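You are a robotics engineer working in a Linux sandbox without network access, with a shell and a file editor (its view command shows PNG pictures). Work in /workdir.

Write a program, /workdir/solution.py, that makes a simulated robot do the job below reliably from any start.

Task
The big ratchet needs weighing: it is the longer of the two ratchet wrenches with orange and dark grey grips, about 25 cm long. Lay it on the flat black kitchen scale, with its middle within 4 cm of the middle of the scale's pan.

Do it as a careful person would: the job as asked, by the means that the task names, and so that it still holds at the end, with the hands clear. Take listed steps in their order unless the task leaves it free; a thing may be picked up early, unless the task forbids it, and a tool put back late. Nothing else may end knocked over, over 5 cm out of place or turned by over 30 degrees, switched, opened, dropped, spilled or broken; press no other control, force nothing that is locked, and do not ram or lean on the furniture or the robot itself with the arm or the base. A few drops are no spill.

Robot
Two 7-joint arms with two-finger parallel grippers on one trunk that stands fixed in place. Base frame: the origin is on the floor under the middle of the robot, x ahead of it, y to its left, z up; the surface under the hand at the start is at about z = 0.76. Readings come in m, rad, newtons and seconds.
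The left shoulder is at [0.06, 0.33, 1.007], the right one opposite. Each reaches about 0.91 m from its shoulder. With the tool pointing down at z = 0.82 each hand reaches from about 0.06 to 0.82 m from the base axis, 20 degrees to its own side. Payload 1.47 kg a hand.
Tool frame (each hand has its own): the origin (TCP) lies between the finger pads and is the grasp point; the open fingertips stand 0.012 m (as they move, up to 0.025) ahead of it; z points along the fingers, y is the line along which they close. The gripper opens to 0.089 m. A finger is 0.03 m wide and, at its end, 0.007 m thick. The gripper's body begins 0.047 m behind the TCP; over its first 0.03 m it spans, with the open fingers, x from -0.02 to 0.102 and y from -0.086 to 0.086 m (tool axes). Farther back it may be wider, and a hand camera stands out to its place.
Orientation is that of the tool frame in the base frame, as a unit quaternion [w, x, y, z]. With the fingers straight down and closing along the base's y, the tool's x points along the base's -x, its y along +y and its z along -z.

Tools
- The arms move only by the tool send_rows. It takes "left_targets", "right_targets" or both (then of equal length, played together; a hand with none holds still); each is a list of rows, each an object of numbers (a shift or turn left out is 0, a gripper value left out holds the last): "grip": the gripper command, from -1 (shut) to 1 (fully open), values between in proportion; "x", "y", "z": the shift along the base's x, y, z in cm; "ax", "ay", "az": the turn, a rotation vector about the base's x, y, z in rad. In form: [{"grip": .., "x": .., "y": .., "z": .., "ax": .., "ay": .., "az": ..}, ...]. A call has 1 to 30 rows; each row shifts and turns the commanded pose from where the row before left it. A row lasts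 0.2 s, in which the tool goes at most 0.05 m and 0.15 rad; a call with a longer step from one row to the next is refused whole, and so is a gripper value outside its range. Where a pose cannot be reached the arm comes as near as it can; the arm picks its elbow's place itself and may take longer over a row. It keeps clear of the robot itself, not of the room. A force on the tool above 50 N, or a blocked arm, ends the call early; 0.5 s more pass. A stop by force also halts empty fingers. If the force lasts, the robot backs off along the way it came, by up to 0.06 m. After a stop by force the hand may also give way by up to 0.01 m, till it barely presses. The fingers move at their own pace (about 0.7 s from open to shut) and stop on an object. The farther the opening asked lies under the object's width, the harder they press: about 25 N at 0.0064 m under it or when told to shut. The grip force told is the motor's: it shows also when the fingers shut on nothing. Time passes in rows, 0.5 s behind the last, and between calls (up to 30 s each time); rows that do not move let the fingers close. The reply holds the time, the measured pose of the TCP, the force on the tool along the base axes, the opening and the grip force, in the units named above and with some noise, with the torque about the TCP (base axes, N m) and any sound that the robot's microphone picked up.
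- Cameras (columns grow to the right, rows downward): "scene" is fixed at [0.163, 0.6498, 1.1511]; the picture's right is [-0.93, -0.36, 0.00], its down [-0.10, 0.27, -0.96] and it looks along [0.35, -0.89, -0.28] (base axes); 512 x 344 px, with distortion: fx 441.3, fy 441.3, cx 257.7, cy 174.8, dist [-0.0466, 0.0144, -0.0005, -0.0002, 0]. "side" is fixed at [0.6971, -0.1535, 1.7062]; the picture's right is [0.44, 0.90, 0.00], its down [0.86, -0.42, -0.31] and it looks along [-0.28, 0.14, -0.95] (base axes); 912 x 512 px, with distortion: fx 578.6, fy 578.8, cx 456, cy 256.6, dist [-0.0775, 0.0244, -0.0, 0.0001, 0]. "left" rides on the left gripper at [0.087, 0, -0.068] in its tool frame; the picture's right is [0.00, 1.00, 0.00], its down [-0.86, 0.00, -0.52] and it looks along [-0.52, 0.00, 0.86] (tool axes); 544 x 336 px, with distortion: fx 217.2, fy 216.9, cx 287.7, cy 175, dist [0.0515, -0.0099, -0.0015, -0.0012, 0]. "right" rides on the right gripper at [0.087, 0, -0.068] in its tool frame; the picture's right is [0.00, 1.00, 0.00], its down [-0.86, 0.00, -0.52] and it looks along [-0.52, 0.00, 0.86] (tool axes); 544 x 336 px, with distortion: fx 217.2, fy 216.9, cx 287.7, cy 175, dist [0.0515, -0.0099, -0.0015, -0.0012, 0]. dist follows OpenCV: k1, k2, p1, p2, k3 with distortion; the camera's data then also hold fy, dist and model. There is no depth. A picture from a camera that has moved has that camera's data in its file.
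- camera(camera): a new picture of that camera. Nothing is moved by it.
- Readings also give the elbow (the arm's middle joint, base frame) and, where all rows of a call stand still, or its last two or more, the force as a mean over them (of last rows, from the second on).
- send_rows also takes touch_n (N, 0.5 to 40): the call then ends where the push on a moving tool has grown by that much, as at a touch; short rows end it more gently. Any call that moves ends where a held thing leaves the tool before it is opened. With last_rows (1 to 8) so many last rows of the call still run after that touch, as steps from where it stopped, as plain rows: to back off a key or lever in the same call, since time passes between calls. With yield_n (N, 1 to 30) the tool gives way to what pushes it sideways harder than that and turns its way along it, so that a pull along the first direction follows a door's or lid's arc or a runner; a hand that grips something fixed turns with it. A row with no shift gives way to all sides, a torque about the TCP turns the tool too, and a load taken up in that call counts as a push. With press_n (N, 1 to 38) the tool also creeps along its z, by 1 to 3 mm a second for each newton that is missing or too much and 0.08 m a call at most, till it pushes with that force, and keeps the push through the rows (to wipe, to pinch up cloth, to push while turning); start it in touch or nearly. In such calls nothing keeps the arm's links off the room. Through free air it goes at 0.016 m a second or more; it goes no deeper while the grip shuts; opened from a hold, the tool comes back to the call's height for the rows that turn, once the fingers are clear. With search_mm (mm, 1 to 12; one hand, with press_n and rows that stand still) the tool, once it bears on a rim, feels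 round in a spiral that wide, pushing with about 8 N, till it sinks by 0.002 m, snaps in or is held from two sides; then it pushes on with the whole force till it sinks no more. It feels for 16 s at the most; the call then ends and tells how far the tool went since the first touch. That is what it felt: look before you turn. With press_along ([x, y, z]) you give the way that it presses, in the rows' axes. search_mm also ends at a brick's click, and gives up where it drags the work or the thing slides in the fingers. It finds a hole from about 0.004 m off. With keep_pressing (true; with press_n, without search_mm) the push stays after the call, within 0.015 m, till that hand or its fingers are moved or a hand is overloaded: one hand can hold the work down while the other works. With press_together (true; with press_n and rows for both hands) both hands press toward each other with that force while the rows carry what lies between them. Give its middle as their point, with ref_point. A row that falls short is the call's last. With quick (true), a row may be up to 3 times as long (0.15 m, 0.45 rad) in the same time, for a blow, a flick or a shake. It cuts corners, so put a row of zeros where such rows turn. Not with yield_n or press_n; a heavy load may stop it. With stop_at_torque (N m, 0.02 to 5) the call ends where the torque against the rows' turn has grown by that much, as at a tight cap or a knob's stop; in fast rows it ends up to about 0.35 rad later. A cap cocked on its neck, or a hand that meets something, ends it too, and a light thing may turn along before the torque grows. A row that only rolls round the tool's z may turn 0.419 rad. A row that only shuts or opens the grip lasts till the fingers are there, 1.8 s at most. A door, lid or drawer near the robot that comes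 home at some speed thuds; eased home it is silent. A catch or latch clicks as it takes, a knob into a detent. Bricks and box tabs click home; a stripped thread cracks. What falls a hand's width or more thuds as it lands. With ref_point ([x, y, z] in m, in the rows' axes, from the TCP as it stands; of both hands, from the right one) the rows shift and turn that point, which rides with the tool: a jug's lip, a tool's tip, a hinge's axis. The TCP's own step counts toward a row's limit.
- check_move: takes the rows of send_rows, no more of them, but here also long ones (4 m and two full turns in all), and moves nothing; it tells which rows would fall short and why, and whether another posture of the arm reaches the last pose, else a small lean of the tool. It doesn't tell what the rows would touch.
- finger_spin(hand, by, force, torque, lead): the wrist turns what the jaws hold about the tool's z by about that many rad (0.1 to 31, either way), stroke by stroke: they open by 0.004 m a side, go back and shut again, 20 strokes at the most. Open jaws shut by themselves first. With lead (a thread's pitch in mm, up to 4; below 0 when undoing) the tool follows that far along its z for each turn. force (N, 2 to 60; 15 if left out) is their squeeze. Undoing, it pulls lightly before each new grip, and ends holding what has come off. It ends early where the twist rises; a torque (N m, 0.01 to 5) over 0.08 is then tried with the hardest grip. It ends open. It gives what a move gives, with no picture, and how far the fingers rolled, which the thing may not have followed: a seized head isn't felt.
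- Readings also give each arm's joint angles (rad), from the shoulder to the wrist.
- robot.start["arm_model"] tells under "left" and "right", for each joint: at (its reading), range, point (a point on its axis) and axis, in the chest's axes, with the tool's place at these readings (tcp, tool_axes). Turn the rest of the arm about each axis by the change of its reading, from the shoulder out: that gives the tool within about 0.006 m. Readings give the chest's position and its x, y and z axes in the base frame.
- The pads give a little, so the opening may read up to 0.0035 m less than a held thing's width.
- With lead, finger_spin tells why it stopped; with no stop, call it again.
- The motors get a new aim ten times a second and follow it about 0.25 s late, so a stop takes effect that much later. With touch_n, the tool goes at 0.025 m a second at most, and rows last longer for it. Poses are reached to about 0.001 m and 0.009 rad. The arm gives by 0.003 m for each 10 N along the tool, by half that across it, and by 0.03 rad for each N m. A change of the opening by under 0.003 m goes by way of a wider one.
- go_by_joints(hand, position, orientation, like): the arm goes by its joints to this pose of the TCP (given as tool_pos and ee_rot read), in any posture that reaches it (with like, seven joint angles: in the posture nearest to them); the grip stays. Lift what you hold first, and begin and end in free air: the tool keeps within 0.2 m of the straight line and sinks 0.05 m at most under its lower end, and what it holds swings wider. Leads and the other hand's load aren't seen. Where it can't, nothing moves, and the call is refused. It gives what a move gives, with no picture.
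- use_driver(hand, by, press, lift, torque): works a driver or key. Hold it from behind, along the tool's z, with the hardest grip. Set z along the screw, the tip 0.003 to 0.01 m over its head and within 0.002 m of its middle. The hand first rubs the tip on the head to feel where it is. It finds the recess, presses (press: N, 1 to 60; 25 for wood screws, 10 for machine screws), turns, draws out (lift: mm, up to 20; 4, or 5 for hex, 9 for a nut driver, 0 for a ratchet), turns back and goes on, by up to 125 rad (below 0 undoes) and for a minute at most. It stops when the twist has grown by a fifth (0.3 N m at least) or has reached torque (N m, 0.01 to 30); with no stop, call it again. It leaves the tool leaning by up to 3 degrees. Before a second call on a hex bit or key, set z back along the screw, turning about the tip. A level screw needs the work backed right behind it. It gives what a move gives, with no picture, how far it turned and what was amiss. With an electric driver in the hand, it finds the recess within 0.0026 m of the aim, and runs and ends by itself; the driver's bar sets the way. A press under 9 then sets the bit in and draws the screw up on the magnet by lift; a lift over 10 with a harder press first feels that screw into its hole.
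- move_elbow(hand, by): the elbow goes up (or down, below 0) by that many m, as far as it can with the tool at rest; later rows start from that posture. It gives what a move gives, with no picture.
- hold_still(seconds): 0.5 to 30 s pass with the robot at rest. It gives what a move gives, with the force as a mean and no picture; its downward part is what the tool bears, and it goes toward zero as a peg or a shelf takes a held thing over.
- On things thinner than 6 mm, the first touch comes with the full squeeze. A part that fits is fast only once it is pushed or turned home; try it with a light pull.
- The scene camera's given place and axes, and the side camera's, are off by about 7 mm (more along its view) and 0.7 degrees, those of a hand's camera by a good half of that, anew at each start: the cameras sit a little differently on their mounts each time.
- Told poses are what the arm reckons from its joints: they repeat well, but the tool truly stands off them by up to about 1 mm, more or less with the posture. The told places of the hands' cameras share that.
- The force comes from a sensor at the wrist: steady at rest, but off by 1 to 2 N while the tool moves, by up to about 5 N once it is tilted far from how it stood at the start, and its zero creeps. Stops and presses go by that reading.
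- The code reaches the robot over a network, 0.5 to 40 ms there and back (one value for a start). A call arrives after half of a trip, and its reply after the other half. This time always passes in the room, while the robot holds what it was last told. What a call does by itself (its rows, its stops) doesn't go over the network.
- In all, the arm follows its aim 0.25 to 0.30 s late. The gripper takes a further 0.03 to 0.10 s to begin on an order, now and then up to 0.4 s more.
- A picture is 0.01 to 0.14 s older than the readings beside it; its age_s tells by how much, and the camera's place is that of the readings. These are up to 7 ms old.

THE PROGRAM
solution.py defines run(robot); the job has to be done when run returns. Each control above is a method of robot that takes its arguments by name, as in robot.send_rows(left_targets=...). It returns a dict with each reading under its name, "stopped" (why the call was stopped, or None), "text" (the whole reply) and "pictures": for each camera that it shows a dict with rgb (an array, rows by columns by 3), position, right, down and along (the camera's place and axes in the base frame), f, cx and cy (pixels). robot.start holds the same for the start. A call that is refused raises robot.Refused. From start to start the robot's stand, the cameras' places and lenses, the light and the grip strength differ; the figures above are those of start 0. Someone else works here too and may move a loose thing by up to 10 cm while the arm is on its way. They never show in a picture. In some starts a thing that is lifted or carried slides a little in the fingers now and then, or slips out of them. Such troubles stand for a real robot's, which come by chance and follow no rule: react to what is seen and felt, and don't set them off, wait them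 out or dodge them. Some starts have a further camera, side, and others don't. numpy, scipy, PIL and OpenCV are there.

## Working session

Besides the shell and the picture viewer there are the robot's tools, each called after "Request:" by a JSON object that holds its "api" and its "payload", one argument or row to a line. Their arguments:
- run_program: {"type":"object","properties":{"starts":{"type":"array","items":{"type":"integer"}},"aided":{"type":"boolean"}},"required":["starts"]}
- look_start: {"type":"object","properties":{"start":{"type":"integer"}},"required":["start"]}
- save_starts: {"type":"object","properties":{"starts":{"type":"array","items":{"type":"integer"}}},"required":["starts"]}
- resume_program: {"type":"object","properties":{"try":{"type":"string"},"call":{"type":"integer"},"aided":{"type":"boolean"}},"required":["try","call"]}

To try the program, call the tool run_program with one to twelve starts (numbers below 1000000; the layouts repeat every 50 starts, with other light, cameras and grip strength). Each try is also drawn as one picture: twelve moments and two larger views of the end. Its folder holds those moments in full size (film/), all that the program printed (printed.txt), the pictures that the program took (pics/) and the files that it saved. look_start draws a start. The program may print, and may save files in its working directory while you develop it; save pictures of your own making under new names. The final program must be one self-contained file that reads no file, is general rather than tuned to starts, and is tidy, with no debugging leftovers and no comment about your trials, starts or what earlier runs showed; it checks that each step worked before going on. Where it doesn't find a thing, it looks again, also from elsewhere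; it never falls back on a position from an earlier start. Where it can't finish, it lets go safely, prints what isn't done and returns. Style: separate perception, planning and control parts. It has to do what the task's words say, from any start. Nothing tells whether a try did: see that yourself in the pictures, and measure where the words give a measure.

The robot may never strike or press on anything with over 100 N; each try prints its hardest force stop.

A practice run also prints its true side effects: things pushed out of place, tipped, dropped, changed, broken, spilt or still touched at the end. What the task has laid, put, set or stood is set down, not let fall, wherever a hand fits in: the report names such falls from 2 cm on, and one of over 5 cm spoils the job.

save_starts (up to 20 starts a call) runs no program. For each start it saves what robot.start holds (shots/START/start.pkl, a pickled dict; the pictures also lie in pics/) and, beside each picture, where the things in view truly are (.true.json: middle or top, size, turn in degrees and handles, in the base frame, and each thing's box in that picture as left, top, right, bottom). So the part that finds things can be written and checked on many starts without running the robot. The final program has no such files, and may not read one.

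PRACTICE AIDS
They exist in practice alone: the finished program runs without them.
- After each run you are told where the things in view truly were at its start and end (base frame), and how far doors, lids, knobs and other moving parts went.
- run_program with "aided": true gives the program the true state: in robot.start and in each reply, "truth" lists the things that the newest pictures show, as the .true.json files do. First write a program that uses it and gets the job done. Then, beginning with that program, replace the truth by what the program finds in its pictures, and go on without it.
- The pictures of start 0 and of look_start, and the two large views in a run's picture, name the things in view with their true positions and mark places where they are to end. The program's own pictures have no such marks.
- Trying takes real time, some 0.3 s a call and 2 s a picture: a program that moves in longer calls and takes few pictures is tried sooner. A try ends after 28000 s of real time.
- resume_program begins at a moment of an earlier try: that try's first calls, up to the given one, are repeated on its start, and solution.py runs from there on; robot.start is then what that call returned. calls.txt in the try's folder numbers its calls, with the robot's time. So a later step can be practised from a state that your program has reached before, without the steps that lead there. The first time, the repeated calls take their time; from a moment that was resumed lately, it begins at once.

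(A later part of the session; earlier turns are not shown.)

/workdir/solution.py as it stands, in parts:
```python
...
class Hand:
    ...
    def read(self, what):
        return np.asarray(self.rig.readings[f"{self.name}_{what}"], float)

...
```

```bash
cd /workdir; cat dev/inject.py dev/mkinj.py dev/harness2.py; ls runs; ls runs/* | head -60
```

```text
def _inject(spy):
    import json
    key=round(float(spy.start['left_tool_pos'][2]),4)
    mode=_MODES.get(key,'none'); _notes.append('mode '+mode); print('mode',mode)
    state={'n':0,'done':False}
    def side(name):
        rig=Rig(spy); rig.readings=spy.st; return Hand(rig,name)
    def drop(kw,share):
        k=[k for k in kw if k.endswith('targets')][0]; rows=kw[k]; n=max(1,int(len(rows)*share))
        spy.r.send_rows(**{k:rows[:n]+[{'grip':-0.2},{'x':0.0},{'x':0.0}]})
        r=dict(spy.r.send_rows(**{k:[{'grip':-1.0},{'x':0.0}]})); r['stopped']='injected slip'; return r
    def push_scale(d):
        h=side(spy.job.watcher.name); back=h.pose; c=np.array(spy.T['kitchen scale']['centre']); d=np.array([*d,0.]); u=unit(d)
        half=abs(u[0])*0.11+abs(u[1])*0.085
        p=Pose(c-u*(half+0.035),0.0).at_height(0.79)
        h.travel(p.at_height(0.86),0.0); h.move(p); h.move(p.moved(d+u*0.025),speed=0.06); h.move(h.pose.moved(-0.01*u)); h.move(h.pose.at_height(0.86)); h.travel(back)
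    def drag_scale(d):
        h=side(spy.job.watcher.name); back=h.pose; c=np.array(spy.T['kitchen scale']['centre']); d=np.array([*d,0.])
        p=Pose(c+[0.02,0.12,0],0.0).at_height(0.79)
        h.travel(p.at_height(0.86),0.0); h.move(p); h.move(p.moved(d+[0,-0.028,0]),speed=0.06); h.move(h.pose.moved([0,0.01,0])); h.move(h.pose.at_height(0.86)); h.travel(back)
    def move_ratchet(d,turn):
        h=side('left'); back=h.pose; w=h.opening; t=spy.T['big ratchet']; r=Ratchet(np.array(t['centre'],float),wrap(np.radians(t['yaw']+180)))
        g=grasp_pose(r,0.008,1); h.travel(g.moved(0.06*UP),0.033); h.feel_down(g.position[2],4); h.set_opening(0)
        q=replace(g.moved([*d,0.035]),yaw=g.yaw+turn); h.move(g.moved(0.035*UP),q); h.feel_down(0.78,3); h.set_opening(0.037); h.move(h.pose.moved(0.07*UP)); h.travel(back,min(w,0.089)); h.move(back)
    def hook(name,kw):
        if state['done']: return None
        stage,when,what=mode.split(':') if mode!='none' else ('','','')
        if spy.tag!=stage or name!='send_rows': return None
        if not any(k.startswith(spy.job.carrier.name) for k in kw): return None
        state['n']+=1
        if state['n']!=int(when): return None
        state['done']=True; _notes.append('inject '+what)
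        r=eval(what,globals(),dict(drop=drop,kw=kw,push_scale=push_scale,drag_scale=drag_scale,move_ratchet=move_ratchet))
        return r
    spy.hook=hook
import sys,pickle
M=eval(sys.argv[1]); out={}
for i,m in M.items():
    S=pickle.load(open(f'/workdir/shots/{i}/start.pkl','rb')); k=round(float(S['left_tool_pos'][2]),4); assert k not in out; out[k]=m
import glob
src=''.join(open(f).read() for f in sorted(glob.glob('/workdir/dev/p[0-9]_*.py')))+open('/workdir/dev/harness2.py').read()+open('/workdir/dev/inject.py').read()+f'_MODES={out!r}\n'
open('/workdir/solution.py','w').write(src)

# ===== development harness (not part of the final program) =====
import pickle as _pickle
class _Spy:
    def __init__(s, robot):
        s.r=robot; s.start=robot.start; s.Refused=robot.Refused; s.pics=[]; s.T={}; s.st=robot.start; s.tag=''; s.hook=None; s.log=[]
        s.note(robot.start)
        for c in('left','right'): s.keep(robot.start,c,'start')
    def note(s,r):
        for t in r.get('truth') or []: s.T[t['name']]=t
    def keep(s,r,c,tag):
        p=dict(r['pictures'][c]); p.update(tag=tag,cam=c,truth=[s.T[n] for n in('big ratchet','kitchen scale') if n in s.T],fresh=[t['name'] for t in r.get('truth') or []],st={k:v for k,v in s.st.items() if k not in('pictures','truth','arm_model')}); s.pics.append(p)
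    def __getattr__(s,name):
        def f(**kw):
            r=s.hook(name,kw) if s.hook else None
            if r is None: r=getattr(s.r,name)(**kw)
            if 'left_tool_pos' in r: s.st=r
            s.note(r)
            s.log.append((name,{k:(len(v) if k.endswith('targets') else v) for k,v in kw.items()},r.get('text')))
            if name=='camera': s.keep(r,kw['camera'],s.tag)
            return r
        return f
    def save(s): _pickle.dump(s.pics,open('explore.pkl','wb')); _pickle.dump(s.log,open('log.pkl','wb'))
_real_run=run
_notes=[]
def _e(spy,r):
    t=spy.T.get('big ratchet')
    if not t or r is None: return 'none' if r is None else 'm%.2f'%r.match
    h=np.radians(t['yaw']+180); d=r.middle-np.array(t['centre'])
    return 'err s%+.0f l%+.0f z%+.0f h%+.1f p%+.1f m%.2f'%(d@direction(h)*1e3,d@direction(h+np.pi/2)*1e3,d[2]*1e3,np.degrees(wrap(r.heading-h)),np.degrees(r.pitch),r.match)
def _es(spy,s):
    t=spy.T.get('kitchen scale')
    if not t or s is None: return 'none' if s is None else 'm%.2f'%s.match
    return 'err x%+.0f y%+.0f h%+.1f m%.2f'%(*((s.centre-t['centre'][:2])*1e3),np.degrees(wrap(s.heading-np.radians(t['yaw']+90))),s.match)
def run(robot):
    spy=_Spy(robot); G=globals()
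    def watch(name,fmt):
        f=G[name]
        def g(*a,**k):
            r=f(*a,**k); _notes.append('%5.1f #%d %s %s %s'%(spy.st['time_s'],len(spy.pics)-1,spy.tag,name,fmt(spy,r))); return r
        G[name]=g
    for n in('find_ratchet','follow_ratchet'): watch(n,_e)
    watch('find_scale',_es)
    for n in('survey','share_roles','sight','pick_up','carry','set_down','let_go_safely'):
        def mk(n,f):
            def g(self,*a,**k):
                spy.tag=n; spy.job=self; r=f(self,*a,**k)
                _notes.append('%5.1f %s done %s %s w%.4f z%.4f %s'%(spy.st['time_s'],n,self.carrier.name,_e(spy,r[0]) if n=='sight' else '',self.carrier.opening,self.carrier.pose.position[2],np.round(self.carrier.mount_shift*1e3,1))); return r
            return g
        setattr(Job,n,mk(n,getattr(Job,n)))
    if '_inject' in G: _inject(spy)
    try: _real_run(spy)
    finally: spy.save(); open('notes.txt','w').write('\n'.join(_notes)+'\n')
002_start0
003_start0
004_start1
004_start10
004_start11
004_start12
004_start2
004_start3
004_start4
004_start5
004_start6
004_start7
004_start8
004_start9
006_start13
006_start14
006_start21
006_start24
006_start35
006_start8
007_start0
008_start0
009_start15
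009_start16
009_start17
009_start18
009_start19
009_start20
010_start0
010_start15
runs/002_start0:
calls.txt
explore.pkl
film
film.png
pics
printed.txt
solution.py

runs/003_start0:
calls.txt
explore.pkl
film
film.png
pics
printed.txt
solution.py

runs/004_start1:
calls.txt
explore.pkl
film
film.png
pics
printed.txt
solution.py

runs/004_start10:
calls.txt
explore.pkl
film
film.png
pics
printed.txt
solution.py

runs/004_start11:
calls.txt
explore.pkl
film
film.png
pics
printed.txt
solution.py

runs/004_start12:
calls.txt
explore.pkl
film
film.png
pics
printed.txt
solution.py

runs/004_start2:
calls.txt
explore.pkl
film
film.png
pics
```

View /workdir/start0/pics/000_side.png

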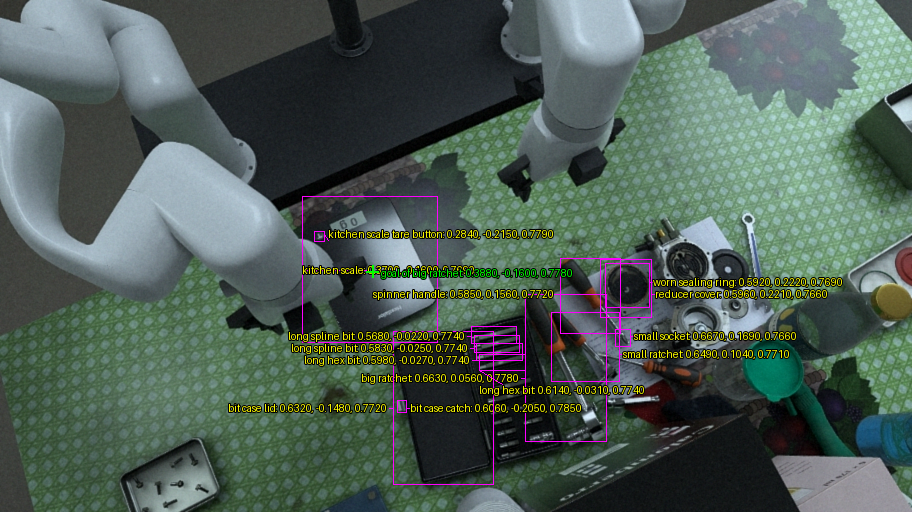

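```bash
cd /workdir; cat > dev/mkfinal.sh <<'E'
#!/bin/sh
cd /workdir; cat dev/p[0-9]_*.py | grep -v '# DEV' > solution.py; python -c "import ast;ast.parse(open('solution.py').read())"; wc -l solution.py
E
chmod +x dev/mkfinal.sh; dev/mkfinal.sh; cp solution.py dev/baseline_v1.py
```

```text
994 solution.py
```

Request:
{"api": "run_program", "payload": {
  "starts": [100,101,102,103,104,105,106,107,108,109]
}}

```text
start 100: the program ran to its end; ended at 69 s after 45 calls; force stops 0; side effects: none; picture: runs/011_start100/film.png
truly, at the start (base frame, m): big ratchet middle [0.663, 0.056, 0.778], turned 177.0 degrees; kitchen scale pan top [0.388, -0.16, 0.778], turned -90.0 degrees; kitchen scale middle [0.37, -0.16, 0.769], turned -90.0 degrees; kitchen scale tare button middle [0.284, -0.215, 0.779], slid to -0.0 (shut 0.0, open 0.002); bit case catch middle [0.606, -0.205, 0.785], turned to -0.0 degrees (shut 0.0, open 25.0); bit case lid middle [0.632, -0.148, 0.772], turned to 180.0 degrees (shut 0.0, open 180.0); long spline bit middle [0.568, -0.022, 0.774], turned -102.0 degrees; long spline bit middle [0.583, -0.025, 0.774], turned -102.0 degrees; long hex bit middle [0.598, -0.027, 0.774], turned -102.0 degrees; long hex bit middle [0.614, -0.031, 0.774], turned -102.0 degrees; twist lid middle [0.794, 0.425, 1.013], turned -60.0 degrees; blue-striped spanner middle [0.658, 0.451, 0.763], turned -90.0 degrees; worn diaphragm middle [0.647, 0.401, 0.761], turned -90.0 degrees
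truly, at the end (base frame, m): big ratchet middle [0.378, -0.149, 0.796], turned 139.0 degrees; kitchen scale pan top [0.388, -0.16, 0.778], turned -90.0 degrees; large socket middle [0.439, -0.241, 0.793], turned 138.0 degrees; big ratchet drive middle [0.447, -0.231, 0.796], turned to 3.1 degrees (shut 0.0, open 360.0); big ratchet release button middle [0.465, -0.211, 0.801], slid to -0.0 (shut 0.0, open 0.003); big ratchet reverse lever middle [0.448, -0.193, 0.8], turned to 25.0 degrees (shut -25.0, open 25.0); loose bolt middle [0.537, -0.537, 0.768], turned 68.0 degrees; spinner handle middle [0.585, 0.156, 0.772], turned 100.0 degrees; loose bolt middle [0.53, -0.563, 0.768], turned -21.0 degrees; kitchen scale tare button middle [0.284, -0.215, 0.779], slid to -0.0 (shut 0.0, open 0.002); loose bolt middle [0.586, -0.538, 0.768], turned -86.0 degrees; loose bolt middle [0.562, -0.573, 0.768], turned 13.0 degrees; bolt tray middle [0.56, -0.58, 0.77], turned -88.0 degrees; worn sealing ring middle [0.592, 0.222, 0.769], turned -90.0 degrees; loose bolt middle [0.556, -0.601, 0.768], turned 111.0 degrees; reducer cover middle [0.596, 0.221, 0.766], turned -90.0 degrees
truly, parts that move: kitchen scale tare button slides from 0 (shut) to 2 (open) mm: -0 at the start, -0 to -0 on the way, -0 at the end; bit case catch turns from 0 (shut) to 25 (open) degrees: -0 at the start, -0 to -0 on the way, -0 at the end; bit case lid turns from 0 (shut) to 180 (open) degrees: 180 at the start, 180 to 180 on the way, 180 at the end; big ratchet reverse lever turns from -25 (shut) to 25 (open) degrees: 25 at the start, 25 to 25 on the way, 25 at the end; big ratchet release button slides from 0 (shut) to 3 (open) mm: -0 at the start, -0 to -0 on the way, -0 at the end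; small ratchet reverse lever turns from -25 (shut) to 25 (open) degrees: 25 at the start, 25 to 25 on the way, 25 at the end; small ratchet release button slides from 0 (shut) to 3 (open) mm: -0 at the start, -0 to -0 on the way, -0 at the end; small ratchet drive turns from 0 (shut) to 360 (open) degrees: 0 at the start, 0 to 0 on the way, 0 at the end
Done: the big ratchet lies on the scale, 1.4 cm from the middle of the pan.

start 101: the program ran to its end; ended at 65 s after 46 calls; force stops 0; side effects: none; picture: runs/011_start101/film.png
truly, at the start (base frame, m): big ratchet middle [0.663, 0.156, 0.778], turned 177.0 degrees; kitchen scale pan top [0.388, -0.06, 0.778], turned -90.0 degrees; kitchen scale middle [0.37, -0.06, 0.769], turned -90.0 degrees; bit case catch middle [0.606, -0.105, 0.785], turned to -0.0 degrees (shut 0.0, open 25.0); kitchen scale tare button middle [0.284, -0.115, 0.779], slid to -0.0 (shut 0.0, open 0.002); bit case lid middle [0.632, -0.048, 0.772], turned to 180.0 degrees (shut 0.0, open 180.0); spinner handle middle [0.585, 0.256, 0.772], turned 100.0 degrees; long spline bit middle [0.568, 0.079, 0.774], turned -102.0 degrees; long spline bit middle [0.583, 0.075, 0.774], turned -102.0 degrees; long hex bit middle [0.598, 0.073, 0.774], turned -102.0 degrees; long hex bit middle [0.614, 0.069, 0.774], turned -102.0 degrees; worn sealing ring middle [0.592, 0.322, 0.769], turned -90.0 degrees; reducer cover middle [0.596, 0.321, 0.766], turned -90.0 degrees; cover bolt middle [0.75, -0.236, 0.818], turned -90.0 degrees; long star bit middle [0.651, 0.061, 0.774], turned -102.0 degrees; short hex bit middle [0.681, 0.031, 0.774], turned -102.0 degrees
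truly, at the end (base frame, m): big ratchet middle [0.37, -0.049, 0.796], turned 138.0 degrees; kitchen scale pan top [0.388, -0.06, 0.778], turned -90.0 degrees; large socket middle [0.431, -0.141, 0.793], turned 138.0 degrees; big ratchet drive middle [0.439, -0.131, 0.796], turned to 0.0 degrees (shut 0.0, open 360.0); big ratchet release button middle [0.457, -0.111, 0.801], slid to -0.0 (shut 0.0, open 0.003); big ratchet reverse lever middle [0.44, -0.093, 0.8], turned to 25.0 degrees (shut -25.0, open 25.0); loose bolt middle [0.537, -0.437, 0.768], turned 68.0 degrees; spinner handle middle [0.585, 0.256, 0.772], turned 100.0 degrees; loose bolt middle [0.531, -0.462, 0.768], turned -21.0 degrees; kitchen scale tare button middle [0.284, -0.115, 0.779], slid to -0.0 (shut 0.0, open 0.002); loose bolt middle [0.586, -0.438, 0.768], turned -86.0 degrees; loose bolt middle [0.562, -0.473, 0.768], turned 13.0 degrees; kitchen scale middle [0.37, -0.06, 0.769], turned -90.0 degrees; bolt tray middle [0.56, -0.48, 0.77], turned -88.0 degrees; long spline bit middle [0.568, 0.079, 0.774], turned -102.0 degrees; loose bolt middle [0.556, -0.501, 0.768], turned 111.0 degrees
truly, parts that move: bit case catch turns from 0 (shut) to 25 (open) degrees: -0 at the start, -0 to -0 on the way, -0 at the end; kitchen scale tare button slides from 0 (shut) to 2 (open) mm: -0 at the start, -0 to -0 on the way, -0 at the end; bit case lid turns from 0 (shut) to 180 (open) degrees: 180 at the start, 180 to 180 on the way, 180 at the end; small ratchet reverse lever turns from -25 (shut) to 25 (open) degrees: 25 at the start, 25 to 25 on the way, 25 at the end; small ratchet release button slides from 0 (shut) to 3 (open) mm: -0 at the start, -0 to -0 on the way, -0 at the end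; big ratchet reverse lever turns from -25 (shut) to 25 (open) degrees: 25 at the start, 25 to 25 on the way, 25 at the end; small ratchet drive turns from 0 (shut) to 360 (open) degrees: 0 at the start, 0 to 0 on the way, 0 at the end; big ratchet release button slides from 0 (shut) to 3 (open) mm: -0 at the start, -0 to -0 on the way, -0 at the end
Done: the big ratchet lies on the scale, 1.8 cm from the middle of the pan.

start 102: the program ran to its end; ended at 68 s after 46 calls; force stops 0; side effects: none; picture: runs/011_start102/film.png
truly, at the start (base frame, m): big ratchet middle [0.663, 0.106, 0.778], turned 177.0 degrees; kitchen scale pan top [0.388, -0.11, 0.778], turned -90.0 degrees; kitchen scale middle [0.37, -0.11, 0.769], turned -90.0 degrees; spinner handle middle [0.585, 0.206, 0.772], turned 100.0 degrees; kitchen scale tare button middle [0.284, -0.165, 0.779], slid to -0.0 (shut 0.0, open 0.002); bit case catch middle [0.606, -0.155, 0.785], turned to -0.0 degrees (shut 0.0, open 25.0); worn sealing ring middle [0.592, 0.272, 0.769], turned -90.0 degrees; reducer cover middle [0.596, 0.271, 0.766], turned -90.0 degrees; long spline bit middle [0.568, 0.028, 0.774], turned -102.0 degrees; long spline bit middle [0.583, 0.025, 0.774], turned -102.0 degrees; small ratchet middle [0.649, 0.154, 0.771], turned -164.0 degrees; bit case lid middle [0.632, -0.098, 0.772], turned to 180.0 degrees (shut 0.0, open 180.0); long hex bit middle [0.598, 0.023, 0.774], turned -102.0 degrees; long hex bit middle [0.614, 0.019, 0.774], turned -102.0 degrees; reducer body middle [0.597, 0.362, 0.783], turned -90.0 degrees; small socket middle [0.667, 0.219, 0.766], turned 100.0 degrees
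truly, at the end (base frame, m): big ratchet middle [0.372, -0.098, 0.796], turned 141.0 degrees; kitchen scale pan top [0.388, -0.11, 0.778], turned -90.0 degrees; large socket middle [0.436, -0.187, 0.793], turned 141.0 degrees; big ratchet drive middle [0.444, -0.177, 0.796], turned to 0.5 degrees (shut 0.0, open 360.0); big ratchet release button middle [0.461, -0.155, 0.801], slid to -0.0 (shut 0.0, open 0.003); big ratchet reverse lever middle [0.443, -0.139, 0.8], turned to 25.0 degrees (shut -25.0, open 25.0); loose bolt middle [0.537, -0.487, 0.768], turned 68.0 degrees; spinner handle middle [0.585, 0.206, 0.772], turned 100.0 degrees; loose bolt middle [0.53, -0.513, 0.768], turned -21.0 degrees; kitchen scale tare button middle [0.284, -0.165, 0.779], slid to -0.0 (shut 0.0, open 0.002); loose bolt middle [0.586, -0.488, 0.768], turned -86.0 degrees; loose bolt middle [0.562, -0.523, 0.768], turned 13.0 degrees; bolt tray middle [0.56, -0.53, 0.77], turned -88.0 degrees; loose bolt middle [0.556, -0.551, 0.768], turned 111.0 degrees; kitchen scale middle [0.37, -0.11, 0.769], turned -90.0 degrees; worn sealing ring middle [0.592, 0.272, 0.769], turned -90.0 degrees
truly, parts that move: kitchen scale tare button slides from 0 (shut) to 2 (open) mm: -0 at the start, -0 to -0 on the way, -0 at the end; bit case catch turns from 0 (shut) to 25 (open) degrees: -0 at the start, -0 to -0 on the way, -0 at the end; bit case lid turns from 0 (shut) to 180 (open) degrees: 180 at the start, 180 to 180 on the way, 180 at the end; big ratchet reverse lever turns from -25 (shut) to 25 (open) degrees: 25 at the start, 25 to 25 on the way, 25 at the end; big ratchet release button slides from 0 (shut) to 3 (open) mm: -0 at the start, -0 to -0 on the way, -0 at the end;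 small ratchet reverse lever turns from -25 (shut) to 25 (open) degrees: 25 at the start, 25 to 25 on the way, 25 at the end; small ratchet release button slides from 0 (shut) to 3 (open) mm: -0 at the start, -0 to -0 on the way, -0 at the end; small ratchet drive turns from 0 (shut) to 360 (open) degrees: 0 at the start, 0 to 0 on the way, 0 at the end
Done: the big ratchet lies on the scale, 1.8 cm from the middle of the pan.

start 103: the program ran to its end; ended at 68 s after 46 calls; force stops 0; side effects: none; picture: runs/011_start103/film.png
truly, at the start (base frame, m): big ratchet middle [0.663, 0.056, 0.778], turned 177.0 degrees; kitchen scale pan top [0.388, -0.16, 0.778], turned -90.0 degrees; kitchen scale middle [0.37, -0.16, 0.769], turned -90.0 degrees; spinner handle middle [0.585, 0.156, 0.772], turned 100.0 degrees; kitchen scale tare button middle [0.284, -0.215, 0.779], slid to -0.0 (shut 0.0, open 0.002); worn sealing ring middle [0.592, 0.222, 0.769], turned -90.0 degrees; reducer cover middle [0.596, 0.221, 0.766], turned -90.0 degrees; bit case catch middle [0.606, -0.205, 0.785], turned to -0.0 degrees (shut 0.0, open 25.0); small ratchet middle [0.649, 0.104, 0.771], turned -164.0 degrees; long spline bit middle [0.568, -0.022, 0.774], turned -102.0 degrees; reducer body middle [0.597, 0.312, 0.783], turned -90.0 degrees; long spline bit middle [0.583, -0.025, 0.774], turned -102.0 degrees; small socket middle [0.667, 0.169, 0.766], turned 100.0 degrees; bit case lid middle [0.632, -0.148, 0.772], turned to 180.0 degrees (shut 0.0, open 180.0); long hex bit middle [0.598, -0.027, 0.774], turned -102.0 degrees; sheet of squared paper middle [0.652, 0.266, 0.76], its own corners [[0.549, 0.431, 0.76], [0.549, 0.101, 0.76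], [0.755, 0.101, 0.76], [0.755, 0.431, 0.76]], 100% lying open
truly, at the end (base frame, m): big ratchet middle [0.373, -0.147, 0.796], turned 143.0 degrees; kitchen scale pan top [0.388, -0.16, 0.778], turned -90.0 degrees; large socket middle [0.44, -0.234, 0.793], turned 143.0 degrees; big ratchet drive middle [0.447, -0.224, 0.796], turned to 0.0 degrees (shut 0.0, open 360.0); big ratchet release button middle [0.464, -0.202, 0.801], slid to -0.0 (shut 0.0, open 0.003); loose bolt middle [0.537, -0.537, 0.768], turned 68.0 degrees; big ratchet reverse lever middle [0.445, -0.186, 0.8], turned to 25.0 degrees (shut -25.0, open 25.0); spinner handle middle [0.585, 0.156, 0.772], turned 100.0 degrees; loose bolt middle [0.53, -0.563, 0.768], turned -21.0 degrees; kitchen scale tare button middle [0.284, -0.215, 0.779], slid to -0.0 (shut 0.0, open 0.002); loose bolt middle [0.586, -0.538, 0.768], turned -86.0 degrees; loose bolt middle [0.562, -0.573, 0.768], turned 13.0 degrees; bolt tray middle [0.56, -0.58, 0.77], turned -88.0 degrees; loose bolt middle [0.556, -0.601, 0.768], turned 111.0 degrees; worn sealing ring middle [0.592, 0.222, 0.769], turned -90.0 degrees; reducer cover middle [0.596, 0.221, 0.766], turned -90.0 degrees
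truly, parts that move: kitchen scale tare button slides from 0 (shut) to 2 (open) mm: -0 at the start, -0 to -0 on the way, -0 at the end; bit case catch turns from 0 (shut) to 25 (open) degrees: -0 at the start, -0 to -0 on the way, -0 at the end; bit case lid turns from 0 (shut) to 180 (open) degrees: 180 at the start, 180 to 180 on the way, 180 at the end; small ratchet reverse lever turns from -25 (shut) to 25 (open) degrees: 25 at the start, 25 to 25 on the way, 25 at the end; big ratchet reverse lever turns from -25 (shut) to 25 (open) degrees: 25 at the start, 25 to 25 on the way, 25 at the end; small ratchet release button slides from 0 (shut) to 3 (open) mm: -0 at the start, -0 to -0 on the way, -0 at the end; small ratchet drive turns from 0 (shut) to 360 (open) degrees: 0 at the start, 0 to 0 on the way, 0 at the end; big ratchet release button slides from 0 (shut) to 3 (open) mm: -0 at the start, -0 to -0 on the way, -0 at the end
Done: the big ratchet lies on the scale, 1.9 cm from the middle of the pan.

start 104: the program ran to its end; ended at 70 s after 45 calls; force stops 0; side effects: none; picture: runs/011_start104/film.png
truly, at the start (base frame, m): big ratchet middle [0.663, 0.156, 0.778], turned 177.0 degrees; kitchen scale pan top [0.388, -0.06, 0.778], turned -90.0 degrees; cover bolt middle [0.75, -0.236, 0.818], turned -90.0 degrees; cover bolt middle [0.75, -0.284, 0.818], turned -90.0 degrees; test pump middle [0.745, -0.42, 0.941], slid to -0.0 (shut 0.0, open 0.055); pressure screw middle [0.741, -0.26, 0.792], turned to 0.0 degrees (shut 0.0, open 720.0); domed cover middle [0.792, -0.26, 0.828], turned -90.0 degrees; vent valve middle [0.744, -0.36, 0.81], turned to 0.0 degrees (shut 0.0, open 90.0); bit case catch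 middle [0.606, -0.105, 0.785], turned to -0.0 degrees (shut 0.0, open 25.0); cover bolt middle [0.792, -0.212, 0.818], turned -90.0 degrees; cover bolt middle [0.792, -0.308, 0.818], turned -90.0 degrees; filter plug middle [0.792, -0.19, 0.812], turned to 0.0 degrees (shut 0.0, open 720.0); gauge needle middle [0.84, -0.35, 0.926], turned to -135.0 degrees (shut -135.0, open 135.0); outlet gauge needle middle [0.808, -0.365, 0.843], turned to -135.0 degrees (shut -135.0, open 135.0); cover bolt middle [0.834, -0.236, 0.818], turned -90.0 degrees; cover bolt middle [0.834, -0.284, 0.818], turned -90.0 degrees
truly, at the end (base frame, m): big ratchet middle [0.371, -0.053, 0.796], turned 138.0 degrees; kitchen scale pan top [0.388, -0.06, 0.778], turned -90.0 degrees; large socket middle [0.431, -0.145, 0.793], turned 138.0 degrees; big ratchet drive middle [0.44, -0.135, 0.796], turned to 0.0 degrees (shut 0.0, open 360.0); big ratchet release button middle [0.458, -0.115, 0.801], slid to -0.0 (shut 0.0, open 0.003); big ratchet reverse lever middle [0.44, -0.097, 0.8], turned to 25.0 degrees (shut -25.0, open 25.0); spinner handle middle [0.585, 0.256, 0.772], turned 100.0 degrees; loose bolt middle [0.53, -0.463, 0.768], turned -21.0 degrees; kitchen scale tare button middle [0.284, -0.115, 0.779], slid to -0.0 (shut 0.0, open 0.002); bolt tray middle [0.56, -0.48, 0.77], turned -88.0 degrees; kitchen scale middle [0.37, -0.06, 0.769], turned -90.0 degrees; long spline bit middle [0.568, 0.078, 0.774], turned -102.0 degrees; loose bolt middle [0.533, -0.529, 0.768], turned -33.0 degrees; long spline bit middle [0.583, 0.075, 0.774], turned -102.0 degrees; test pump middle [0.745, -0.42, 0.941], slid to -0.0 (shut 0.0, open 0.055); worn sealing ring middle [0.592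, 0.322, 0.769], turned -90.0 degrees
truly, parts that move: test pump slides from 0 (shut) to 55 (open) mm: -0 at the start, -0 to -0 on the way, -0 at the end; pressure screw turns from 0 (shut) to 720 (open) degrees: 0 at the start, 0 to 0 on the way, 0 at the end; vent valve turns from 0 (shut) to 90 (open) degrees: 0 at the start, 0 to 0 on the way, 0 at the end; bit case catch turns from 0 (shut) to 25 (open) degrees: -0 at the start, -0 to -0 on the way, -0 at the end; filter plug turns from 0 (shut) to 720 (open) degrees: 0 at the start, 0 to 0 on the way, 0 at the end; gauge needle turns from -135 (shut) to 135 (open) degrees: -135 at the start, -135 to -135 on the way, -135 at the end; outlet gauge needle turns from -135 (shut) to 135 (open) degrees: -135 at the start, -135 to -135 on the way, -135 at the end; kitchen scale tare button slides from 0 (shut) to 2 (open) mm: -0 at the start, -0 to -0 on the way, -0 at the end
Done: the big ratchet lies on the scale, 1.6 cm from the middle of the pan.

start 105: the program ran to its end; ended at 64 s after 45 calls; force stops 0; side effects: none; picture: runs/011_start105/film.png
truly, at the start (base frame, m): big ratchet middle [0.663, 0.106, 0.778], turned 177.0 degrees; kitchen scale pan top [0.388, -0.11, 0.778], turned -90.0 degrees; kitchen scale middle [0.37, -0.11, 0.769], turned -90.0 degrees; spinner handle middle [0.585, 0.206, 0.772], turned 100.0 degrees; kitchen scale tare button middle [0.284, -0.165, 0.779], slid to -0.0 (shut 0.0, open 0.002); long spline bit middle [0.568, 0.028, 0.774], turned -102.0 degrees; long spline bit middle [0.583, 0.025, 0.774], turned -102.0 degrees; long hex bit middle [0.598, 0.023, 0.774], turned -102.0 degrees; small ratchet middle [0.649, 0.154, 0.771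], turned -164.0 degrees; worn sealing ring middle [0.592, 0.272, 0.769], turned -90.0 degrees; long hex bit middle [0.614, 0.019, 0.774], turned -102.0 degrees; reducer cover middle [0.596, 0.271, 0.766], turned -90.0 degrees; long star bit middle [0.651, 0.011, 0.774], turned -102.0 degrees; small socket middle [0.667, 0.219, 0.766], turned 100.0 degrees; small ratchet reverse lever middle [0.689, 0.174, 0.774], turned to 25.0 degrees (shut -25.0, open 25.0); bit case catch middle [0.606, -0.155, 0.785], turned to -0.0 degrees (shut 0.0, open 25.0)
truly, at the end (base frame, m): big ratchet middle [0.374, -0.098, 0.796], turned 141.0 degrees; kitchen scale pan top [0.388, -0.11, 0.778], turned -90.0 degrees; large socket middle [0.438, -0.187, 0.793], turned 141.0 degrees; big ratchet drive middle [0.446, -0.177, 0.796], turned to 1.2 degrees (shut 0.0, open 360.0); big ratchet release button middle [0.463, -0.156, 0.801], slid to -0.0 (shut 0.0, open 0.003); big ratchet reverse lever middle [0.445, -0.139, 0.8], turned to 25.0 degrees (shut -25.0, open 25.0); loose bolt middle [0.537, -0.487, 0.768], turned 68.0 degrees; spinner handle middle [0.585, 0.206, 0.772], turned 100.0 degrees; loose bolt middle [0.53, -0.513, 0.768], turned -21.0 degrees; kitchen scale tare button middle [0.284, -0.165, 0.779], slid to -0.0 (shut 0.0, open 0.002); loose bolt middle [0.586, -0.488, 0.768], turned -86.0 degrees; loose bolt middle [0.562, -0.523, 0.768], turned 13.0 degrees; bolt tray middle [0.56, -0.53, 0.77], turned -88.0 degrees; loose bolt middle [0.556, -0.551, 0.768], turned 111.0 degrees; kitchen scale middle [0.37, -0.11, 0.769], turned -90.0 degrees; worn sealing ring middle [0.592, 0.272, 0.769], turned -90.0 degrees
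truly, parts that move: kitchen scale tare button slides from 0 (shut) to 2 (open) mm: -0 at the start, -0 to -0 on the way, -0 at the end; small ratchet reverse lever turns from -25 (shut) to 25 (open) degrees: 25 at the start, 25 to 25 on the way, 25 at the end; bit case catch turns from 0 (shut) to 25 (open) degrees: -0 at the start, -0 to -0 on the way, -0 at the end; bit case lid turns from 0 (shut) to 180 (open) degrees: 180 at the start, 180 to 180 on the way, 180 at the end; big ratchet reverse lever turns from -25 (shut) to 25 (open) degrees: 25 at the start, 25 to 25 on the way, 25 at the end; small ratchet drive turns from 0 (shut) to 360 (open) degrees: 0 at the start, 0 to 0 on the way, 0 at the end; big ratchet release button slides from 0 (shut) to 3 (open) mm: -0 at the start, -0 to -0 on the way, -0 at the end; small ratchet release button slides from 0 (shut) to 3 (open) mm: -0 at the start, -0 to -0 on the way, -0 at the end
Done: the big ratchet lies on the scale, 1.7 cm from the middle of the pan.

start 106: the program ran to its end; ended at 68 s after 46 calls; force stops 0; side effects: none; picture: runs/011_start106/film.png
truly, at the start (base frame, m): big ratchet middle [0.663, 0.056, 0.778], turned 177.0 degrees; kitchen scale pan top [0.388, -0.16, 0.778], turned -90.0 degrees; spinner handle middle [0.585, 0.156, 0.772], turned 100.0 degrees; worn sealing ring middle [0.592, 0.222, 0.769], turned -90.0 degrees; reducer cover middle [0.596, 0.221, 0.766], turned -90.0 degrees; reducer body middle [0.597, 0.312, 0.783], turned -90.0 degrees; small ratchet middle [0.649, 0.104, 0.771], turned -164.0 degrees; small socket middle [0.667, 0.169, 0.766], turned 100.0 degrees; sheet of squared paper middle [0.652, 0.266, 0.76], its own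 corners [[0.549, 0.431, 0.76], [0.549, 0.101, 0.76], [0.755, 0.101, 0.76], [0.755, 0.431, 0.76]], 100% lying open; valve housing middle [0.707, 0.265, 0.793], turned -90.0 degrees; kitchen scale middle [0.37, -0.16, 0.769], turned -90.0 degrees; long spline bit middle [0.568, -0.022, 0.774], turned -102.0 degrees; long spline bit middle [0.583, -0.025, 0.774], turned -102.0 degrees; kitchen scale tare button middle [0.284, -0.215, 0.779], slid to -0.0 (shut 0.0, open 0.002); star bit socket middle [0.712, 0.099, 0.769], turned -164.0 degrees; long hex bit middle [0.598, -0.027, 0.774], turned -102.0 degrees
truly, at the end (base frame, m): big ratchet middle [0.376, -0.153, 0.796], turned 138.0 degrees; kitchen scale pan top [0.388, -0.16, 0.778], turned -90.0 degrees; large socket middle [0.436, -0.245, 0.793], turned 138.0 degrees; big ratchet drive middle [0.445, -0.235, 0.796], turned to 0.0 degrees (shut 0.0, open 360.0); big ratchet release button middle [0.463, -0.215, 0.801], slid to -0.0 (shut 0.0, open 0.003); big ratchet reverse lever middle [0.446, -0.197, 0.8], turned to 25.0 degrees (shut -25.0, open 25.0); loose bolt middle [0.537, -0.537, 0.768], turned 68.0 degrees; spinner handle middle [0.585, 0.156, 0.772], turned 100.0 degrees; loose bolt middle [0.53, -0.563, 0.768], turned -21.0 degrees; kitchen scale tare button middle [0.284, -0.215, 0.779], slid to -0.0 (shut 0.0, open 0.002); loose bolt middle [0.586, -0.538, 0.768], turned -86.0 degrees; loose bolt middle [0.562, -0.573, 0.768], turned 13.0 degrees; bolt tray middle [0.56, -0.58, 0.77], turned -88.0 degrees; worn sealing ring middle [0.592, 0.222, 0.769], turned -90.0 degrees; loose bolt middle [0.556, -0.601, 0.768], turned 111.0 degrees; reducer cover middle [0.596, 0.221, 0.766], turned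 -90.0 degrees
truly, parts that move: kitchen scale tare button slides from 0 (shut) to 2 (open) mm: -0 at the start, -0 to -0 on the way, -0 at the end; bit case catch turns from 0 (shut) to 25 (open) degrees: -0 at the start, -0 to -0 on the way, -0 at the end; bit case lid turns from 0 (shut) to 180 (open) degrees: 180 at the start, 180 to 180 on the way, 180 at the end; big ratchet reverse lever turns from -25 (shut) to 25 (open) degrees: 25 at the start, 25 to 25 on the way, 25 at the end; big ratchet release button slides from 0 (shut) to 3 (open) mm: -0 at the start, -0 to -0 on the way, -0 at the end; small ratchet reverse lever turns from -25 (shut) to 25 (open) degrees: 25 at the start, 25 to 25 on the way, 25 at the end; small ratchet release button slides from 0 (shut) to 3 (open) mm: -0 at the start, -0 to -0 on the way, -0 at the end; small ratchet drive turns from 0 (shut) to 360 (open) degrees: 0 at the start, 0 to 0 on the way, 0 at the end
Done: the big ratchet lies on the scale, 1.1 cm from the middle of the pan.

start 107: the program ran to its end; ended at 67 s after 46 calls; force stops 0; side effects: none; picture: runs/011_start107/film.png
truly, at the start (base frame, m): big ratchet middle [0.663, 0.156, 0.778], turned 177.0 degrees; kitchen scale pan top [0.388, -0.06, 0.778], turned -90.0 degrees; kitchen scale middle [0.37, -0.06, 0.769], turned -90.0 degrees; bit case catch middle [0.606, -0.105, 0.785], turned to -0.0 degrees (shut 0.0, open 25.0); kitchen scale tare button middle [0.284, -0.115, 0.779], slid to -0.0 (shut 0.0, open 0.002); bit case lid middle [0.632, -0.048, 0.772], turned to 180.0 degrees (shut 0.0, open 180.0); spinner handle middle [0.585, 0.256, 0.772], turned 100.0 degrees; long spline bit middle [0.568, 0.078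, 0.774], turned -102.0 degrees; long spline bit middle [0.583, 0.075, 0.774], turned -102.0 degrees; long hex bit middle [0.598, 0.073, 0.774], turned -102.0 degrees; worn sealing ring middle [0.592, 0.322, 0.769], turned -90.0 degrees; long hex bit middle [0.614, 0.069, 0.774], turned -102.0 degrees; reducer cover middle [0.596, 0.321, 0.766], turned -90.0 degrees; small ratchet middle [0.649, 0.204, 0.771], turned -164.0 degrees; long star bit middle [0.651, 0.061, 0.774], turned -102.0 degrees; short hex bit middle [0.681, 0.031, 0.774], turned -102.0 degrees
truly, at the end (base frame, m): big ratchet middle [0.371, -0.046, 0.796], turned 141.0 degrees; kitchen scale pan top [0.388, -0.06, 0.778], turned -90.0 degrees; large socket middle [0.434, -0.135, 0.793], turned 140.0 degrees; big ratchet drive middle [0.442, -0.125, 0.796], turned to 0.1 degrees (shut 0.0, open 360.0); big ratchet release button middle [0.459, -0.104, 0.801], slid to -0.0 (shut 0.0, open 0.003); big ratchet reverse lever middle [0.441, -0.087, 0.8], turned to 25.0 degrees (shut -25.0, open 25.0); spinner handle middle [0.585, 0.256, 0.772], turned 100.0 degrees; loose bolt middle [0.53, -0.463, 0.768], turned -21.0 degrees; kitchen scale tare button middle [0.284, -0.115, 0.779], slid to -0.0 (shut 0.0, open 0.002); loose bolt middle [0.586, -0.438, 0.768], turned -86.0 degrees; loose bolt middle [0.562, -0.473, 0.768], turned 13.0 degrees; bolt tray middle [0.56, -0.48, 0.77], turned -88.0 degrees; kitchen scale middle [0.37, -0.06, 0.769], turned -90.0 degrees; long spline bit middle [0.568, 0.078, 0.774], turned -102.0 degrees; long spline bit middle [0.583, 0.075, 0.774], turned -102.0 degrees; loose bolt middle [0.533, -0.529, 0.768], turned -33.0 degrees
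truly, parts that move: bit case catch turns from 0 (shut) to 25 (open) degrees: -0 at the start, -0 to -0 on the way, -0 at the end; kitchen scale tare button slides from 0 (shut) to 2 (open) mm: -0 at the start, -0 to -0 on the way, -0 at the end; bit case lid turns from 0 (shut) to 180 (open) degrees: 180 at the start, 180 to 180 on the way, 180 at the end; small ratchet reverse lever turns from -25 (shut) to 25 (open) degrees: 25 at the start, 25 to 25 on the way, 25 at the end; big ratchet reverse lever turns from -25 (shut) to 25 (open) degrees: 25 at the start, 25 to 25 on the way, 25 at the end; small ratchet release button slides from 0 (shut) to 3 (open) mm: -0 at the start, -0 to -0 on the way, -0 at the end; small ratchet drive turns from 0 (shut) to 360 (open) degrees: 0 at the start, 0 to 0 on the way, 0 at the end; big ratchet release button slides from 0 (shut) to 3 (open) mm: -0 at the start, -0 to -0 on the way, -0 at the end
Done: the big ratchet lies on the scale, 2.1 cm from the middle of the pan.

start 108: the program ran to its end; ended at 67 s after 46 calls; force stops 0; side effects: none; picture: runs/011_start108/film.png
truly, at the start (base frame, m): big ratchet middle [0.663, 0.106, 0.778], turned 177.0 degrees; kitchen scale pan top [0.388, -0.11, 0.778], turned -90.0 degrees; bit case catch middle [0.606, -0.155, 0.785], turned to -0.0 degrees (shut 0.0, open 25.0); spinner handle middle [0.585, 0.206, 0.772], turned 100.0 degrees; kitchen scale middle [0.37, -0.11, 0.769], turned -90.0 degrees; long spline bit middle [0.568, 0.028, 0.774], turned -102.0 degrees; kitchen scale tare button middle [0.284, -0.165, 0.779], slid to -0.0 (shut 0.0, open 0.002); bit case lid middle [0.632, -0.098, 0.772], turned to 180.0 degrees (shut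 0.0, open 180.0); long spline bit middle [0.583, 0.025, 0.774], turned -102.0 degrees; long hex bit middle [0.598, 0.023, 0.774], turned -102.0 degrees; worn sealing ring middle [0.592, 0.272, 0.769], turned -90.0 degrees; small ratchet middle [0.649, 0.154, 0.771], turned -164.0 degrees; reducer cover middle [0.596, 0.271, 0.766], turned -90.0 degrees; long hex bit middle [0.614, 0.019, 0.774], turned -102.0 degrees; cover bolt middle [0.75, -0.286, 0.818], turned -90.0 degrees; cover bolt middle [0.75, -0.334, 0.818], turned -90.0 degrees
truly, at the end (base frame, m): big ratchet middle [0.37, -0.098, 0.796], turned 140.0 degrees; kitchen scale pan top [0.388, -0.11, 0.778], turned -90.0 degrees; large socket middle [0.432, -0.189, 0.793], turned 140.0 degrees; big ratchet drive middle [0.44, -0.179, 0.796], turned to 0.0 degrees (shut 0.0, open 360.0); big ratchet release button middle [0.457, -0.158, 0.801], slid to -0.0 (shut 0.0, open 0.003); big ratchet reverse lever middle [0.44, -0.141, 0.8], turned to 25.0 degrees (shut -25.0, open 25.0); loose bolt middle [0.537, -0.487, 0.768], turned 68.0 degrees; spinner handle middle [0.585, 0.206, 0.772], turned 100.0 degrees; loose bolt middle [0.53, -0.513, 0.768], turned -21.0 degrees; kitchen scale tare button middle [0.284, -0.165, 0.779], slid to -0.0 (shut 0.0, open 0.002); loose bolt middle [0.586, -0.488, 0.768], turned -86.0 degrees; loose bolt middle [0.562, -0.523, 0.768], turned 13.0 degrees; bolt tray middle [0.56, -0.53, 0.77], turned -88.0 degrees; kitchen scale middle [0.37, -0.11, 0.769], turned -90.0 degrees; worn sealing ring middle [0.592, 0.272, 0.769], turned -90.0 degrees; loose bolt middle [0.533, -0.579, 0.768], turned -33.0 degrees
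truly, parts that move: bit case catch turns from 0 (shut) to 25 (open) degrees: -0 at the start, -0 to -0 on the way, -0 at the end; kitchen scale tare button slides from 0 (shut) to 2 (open) mm: -0 at the start, -0 to -0 on the way, -0 at the end; bit case lid turns from 0 (shut) to 180 (open) degrees: 180 at the start, 180 to 180 on the way, 180 at the end; pressure screw turns from 0 (shut) to 720 (open) degrees: 0 at the start, 0 to 0 on the way, 0 at the end; small ratchet reverse lever turns from -25 (shut) to 25 (open) degrees: 25 at the start, 25 to 25 on the way, 25 at the end; big ratchet reverse lever turns from -25 (shut) to 25 (open) degrees: 25 at the start, 25 to 25 on the way, 25 at the end; small ratchet release button slides from 0 (shut) to 3 (open) mm: -0 at the start, -0 to -0 on the way, -0 at the end; small ratchet drive turns from 0 (shut) to 360 (open) degrees: 0 at the start, 0 to 0 on the way, 0 at the end
Done: the big ratchet lies on the scale, 1.9 cm from the middle of the pan.

start 109: the program ran to its end; ended at 66 s after 45 calls; force stops 0; side effects: none; picture: runs/011_start109/film.png
truly, at the start (base frame, m): big ratchet middle [0.663, 0.056, 0.778], turned 177.0 degrees; kitchen scale pan top [0.388, -0.16, 0.778], turned -90.0 degrees; kitchen scale tare button middle [0.284, -0.215, 0.779], slid to -0.0 (shut 0.0, open 0.002); kitchen scale middle [0.37, -0.16, 0.769], turned -90.0 degrees; spinner handle middle [0.585, 0.156, 0.772], turned 100.0 degrees; worn sealing ring middle [0.592, 0.222, 0.769], turned -90.0 degrees; reducer cover middle [0.596, 0.221, 0.766], turned -90.0 degrees; bit case catch middle [0.606, -0.205, 0.785], turned to -0.0 degrees (shut 0.0, open 25.0); reducer body middle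 [0.597, 0.312, 0.783], turned -90.0 degrees; small ratchet middle [0.649, 0.104, 0.771], turned -164.0 degrees; long spline bit middle [0.568, -0.022, 0.774], turned -102.0 degrees; small socket middle [0.667, 0.169, 0.766], turned 100.0 degrees; long spline bit middle [0.583, -0.025, 0.774], turned -102.0 degrees; sheet of squared paper middle [0.652, 0.266, 0.76], its own corners [[0.549, 0.431, 0.76], [0.549, 0.101, 0.76], [0.755, 0.101, 0.76], [0.755, 0.431, 0.76]], 100% lying open; bit case lid middle [0.632, -0.148, 0.772], turned to 180.0 degrees (shut 0.0, open 180.0); long hex bit middle [0.598, -0.027, 0.774], turned -102.0 degrees
truly, at the end (base frame, m): big ratchet middle [0.372, -0.146, 0.796], turned 141.0 degrees; kitchen scale pan top [0.388, -0.16, 0.778], turned -90.0 degrees; large socket middle [0.437, -0.234, 0.793], turned 141.0 degrees; big ratchet drive middle [0.445, -0.224, 0.796], turned to -0.0 degrees (shut 0.0, open 360.0); big ratchet release button middle [0.461, -0.203, 0.801], slid to -0.0 (shut 0.0, open 0.003); big ratchet reverse lever middle [0.443, -0.186, 0.8], turned to 25.0 degrees (shut -25.0, open 25.0); loose bolt middle [0.537, -0.537, 0.768], turned 68.0 degrees; spinner handle middle [0.585, 0.156, 0.772], turned 100.0 degrees; kitchen scale tare button middle [0.284, -0.215, 0.779], slid to -0.0 (shut 0.0, open 0.002); loose bolt middle [0.586, -0.538, 0.768], turned -86.0 degrees; bolt tray middle [0.56, -0.58, 0.77], turned -88.0 degrees; worn sealing ring middle [0.592, 0.222, 0.769], turned -90.0 degrees; reducer cover middle [0.596, 0.221, 0.766], turned -90.0 degrees; kitchen scale middle [0.37, -0.16, 0.769], turned -90.0 degrees; loose bolt middle [0.533, -0.629, 0.768], turned -33.0 degrees; test pump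 middle [0.745, -0.52, 0.941], slid to -0.0 (shut 0.0, open 0.055)
truly, parts that move: kitchen scale tare button slides from 0 (shut) to 2 (open) mm: -0 at the start, -0 to -0 on the way, -0 at the end; bit case catch turns from 0 (shut) to 25 (open) degrees: -0 at the start, -0 to -0 on the way, -0 at the end; bit case lid turns from 0 (shut) to 180 (open) degrees: 180 at the start, 180 to 180 on the way, 180 at the end; small ratchet reverse lever turns from -25 (shut) to 25 (open) degrees: 25 at the start, 25 to 25 on the way, 25 at the end; big ratchet reverse lever turns from -25 (shut) to 25 (open) degrees: 25 at the start, 25 to 25 on the way, 25 at the end; small ratchet release button slides from 0 (shut) to 3 (open) mm: -0 at the start, -0 to -0 on the way, -0 at the end; small ratchet drive turns from 0 (shut) to 360 (open) degrees: 0 at the start, 0 to 0 on the way, 0 at the end; big ratchet release button slides from 0 (shut) to 3 (open) mm: -0 at the start, -0 to -0 on the way, -0 at the end
Done: the big ratchet lies on the scale, 1.9 cm from the middle of the pan.
```

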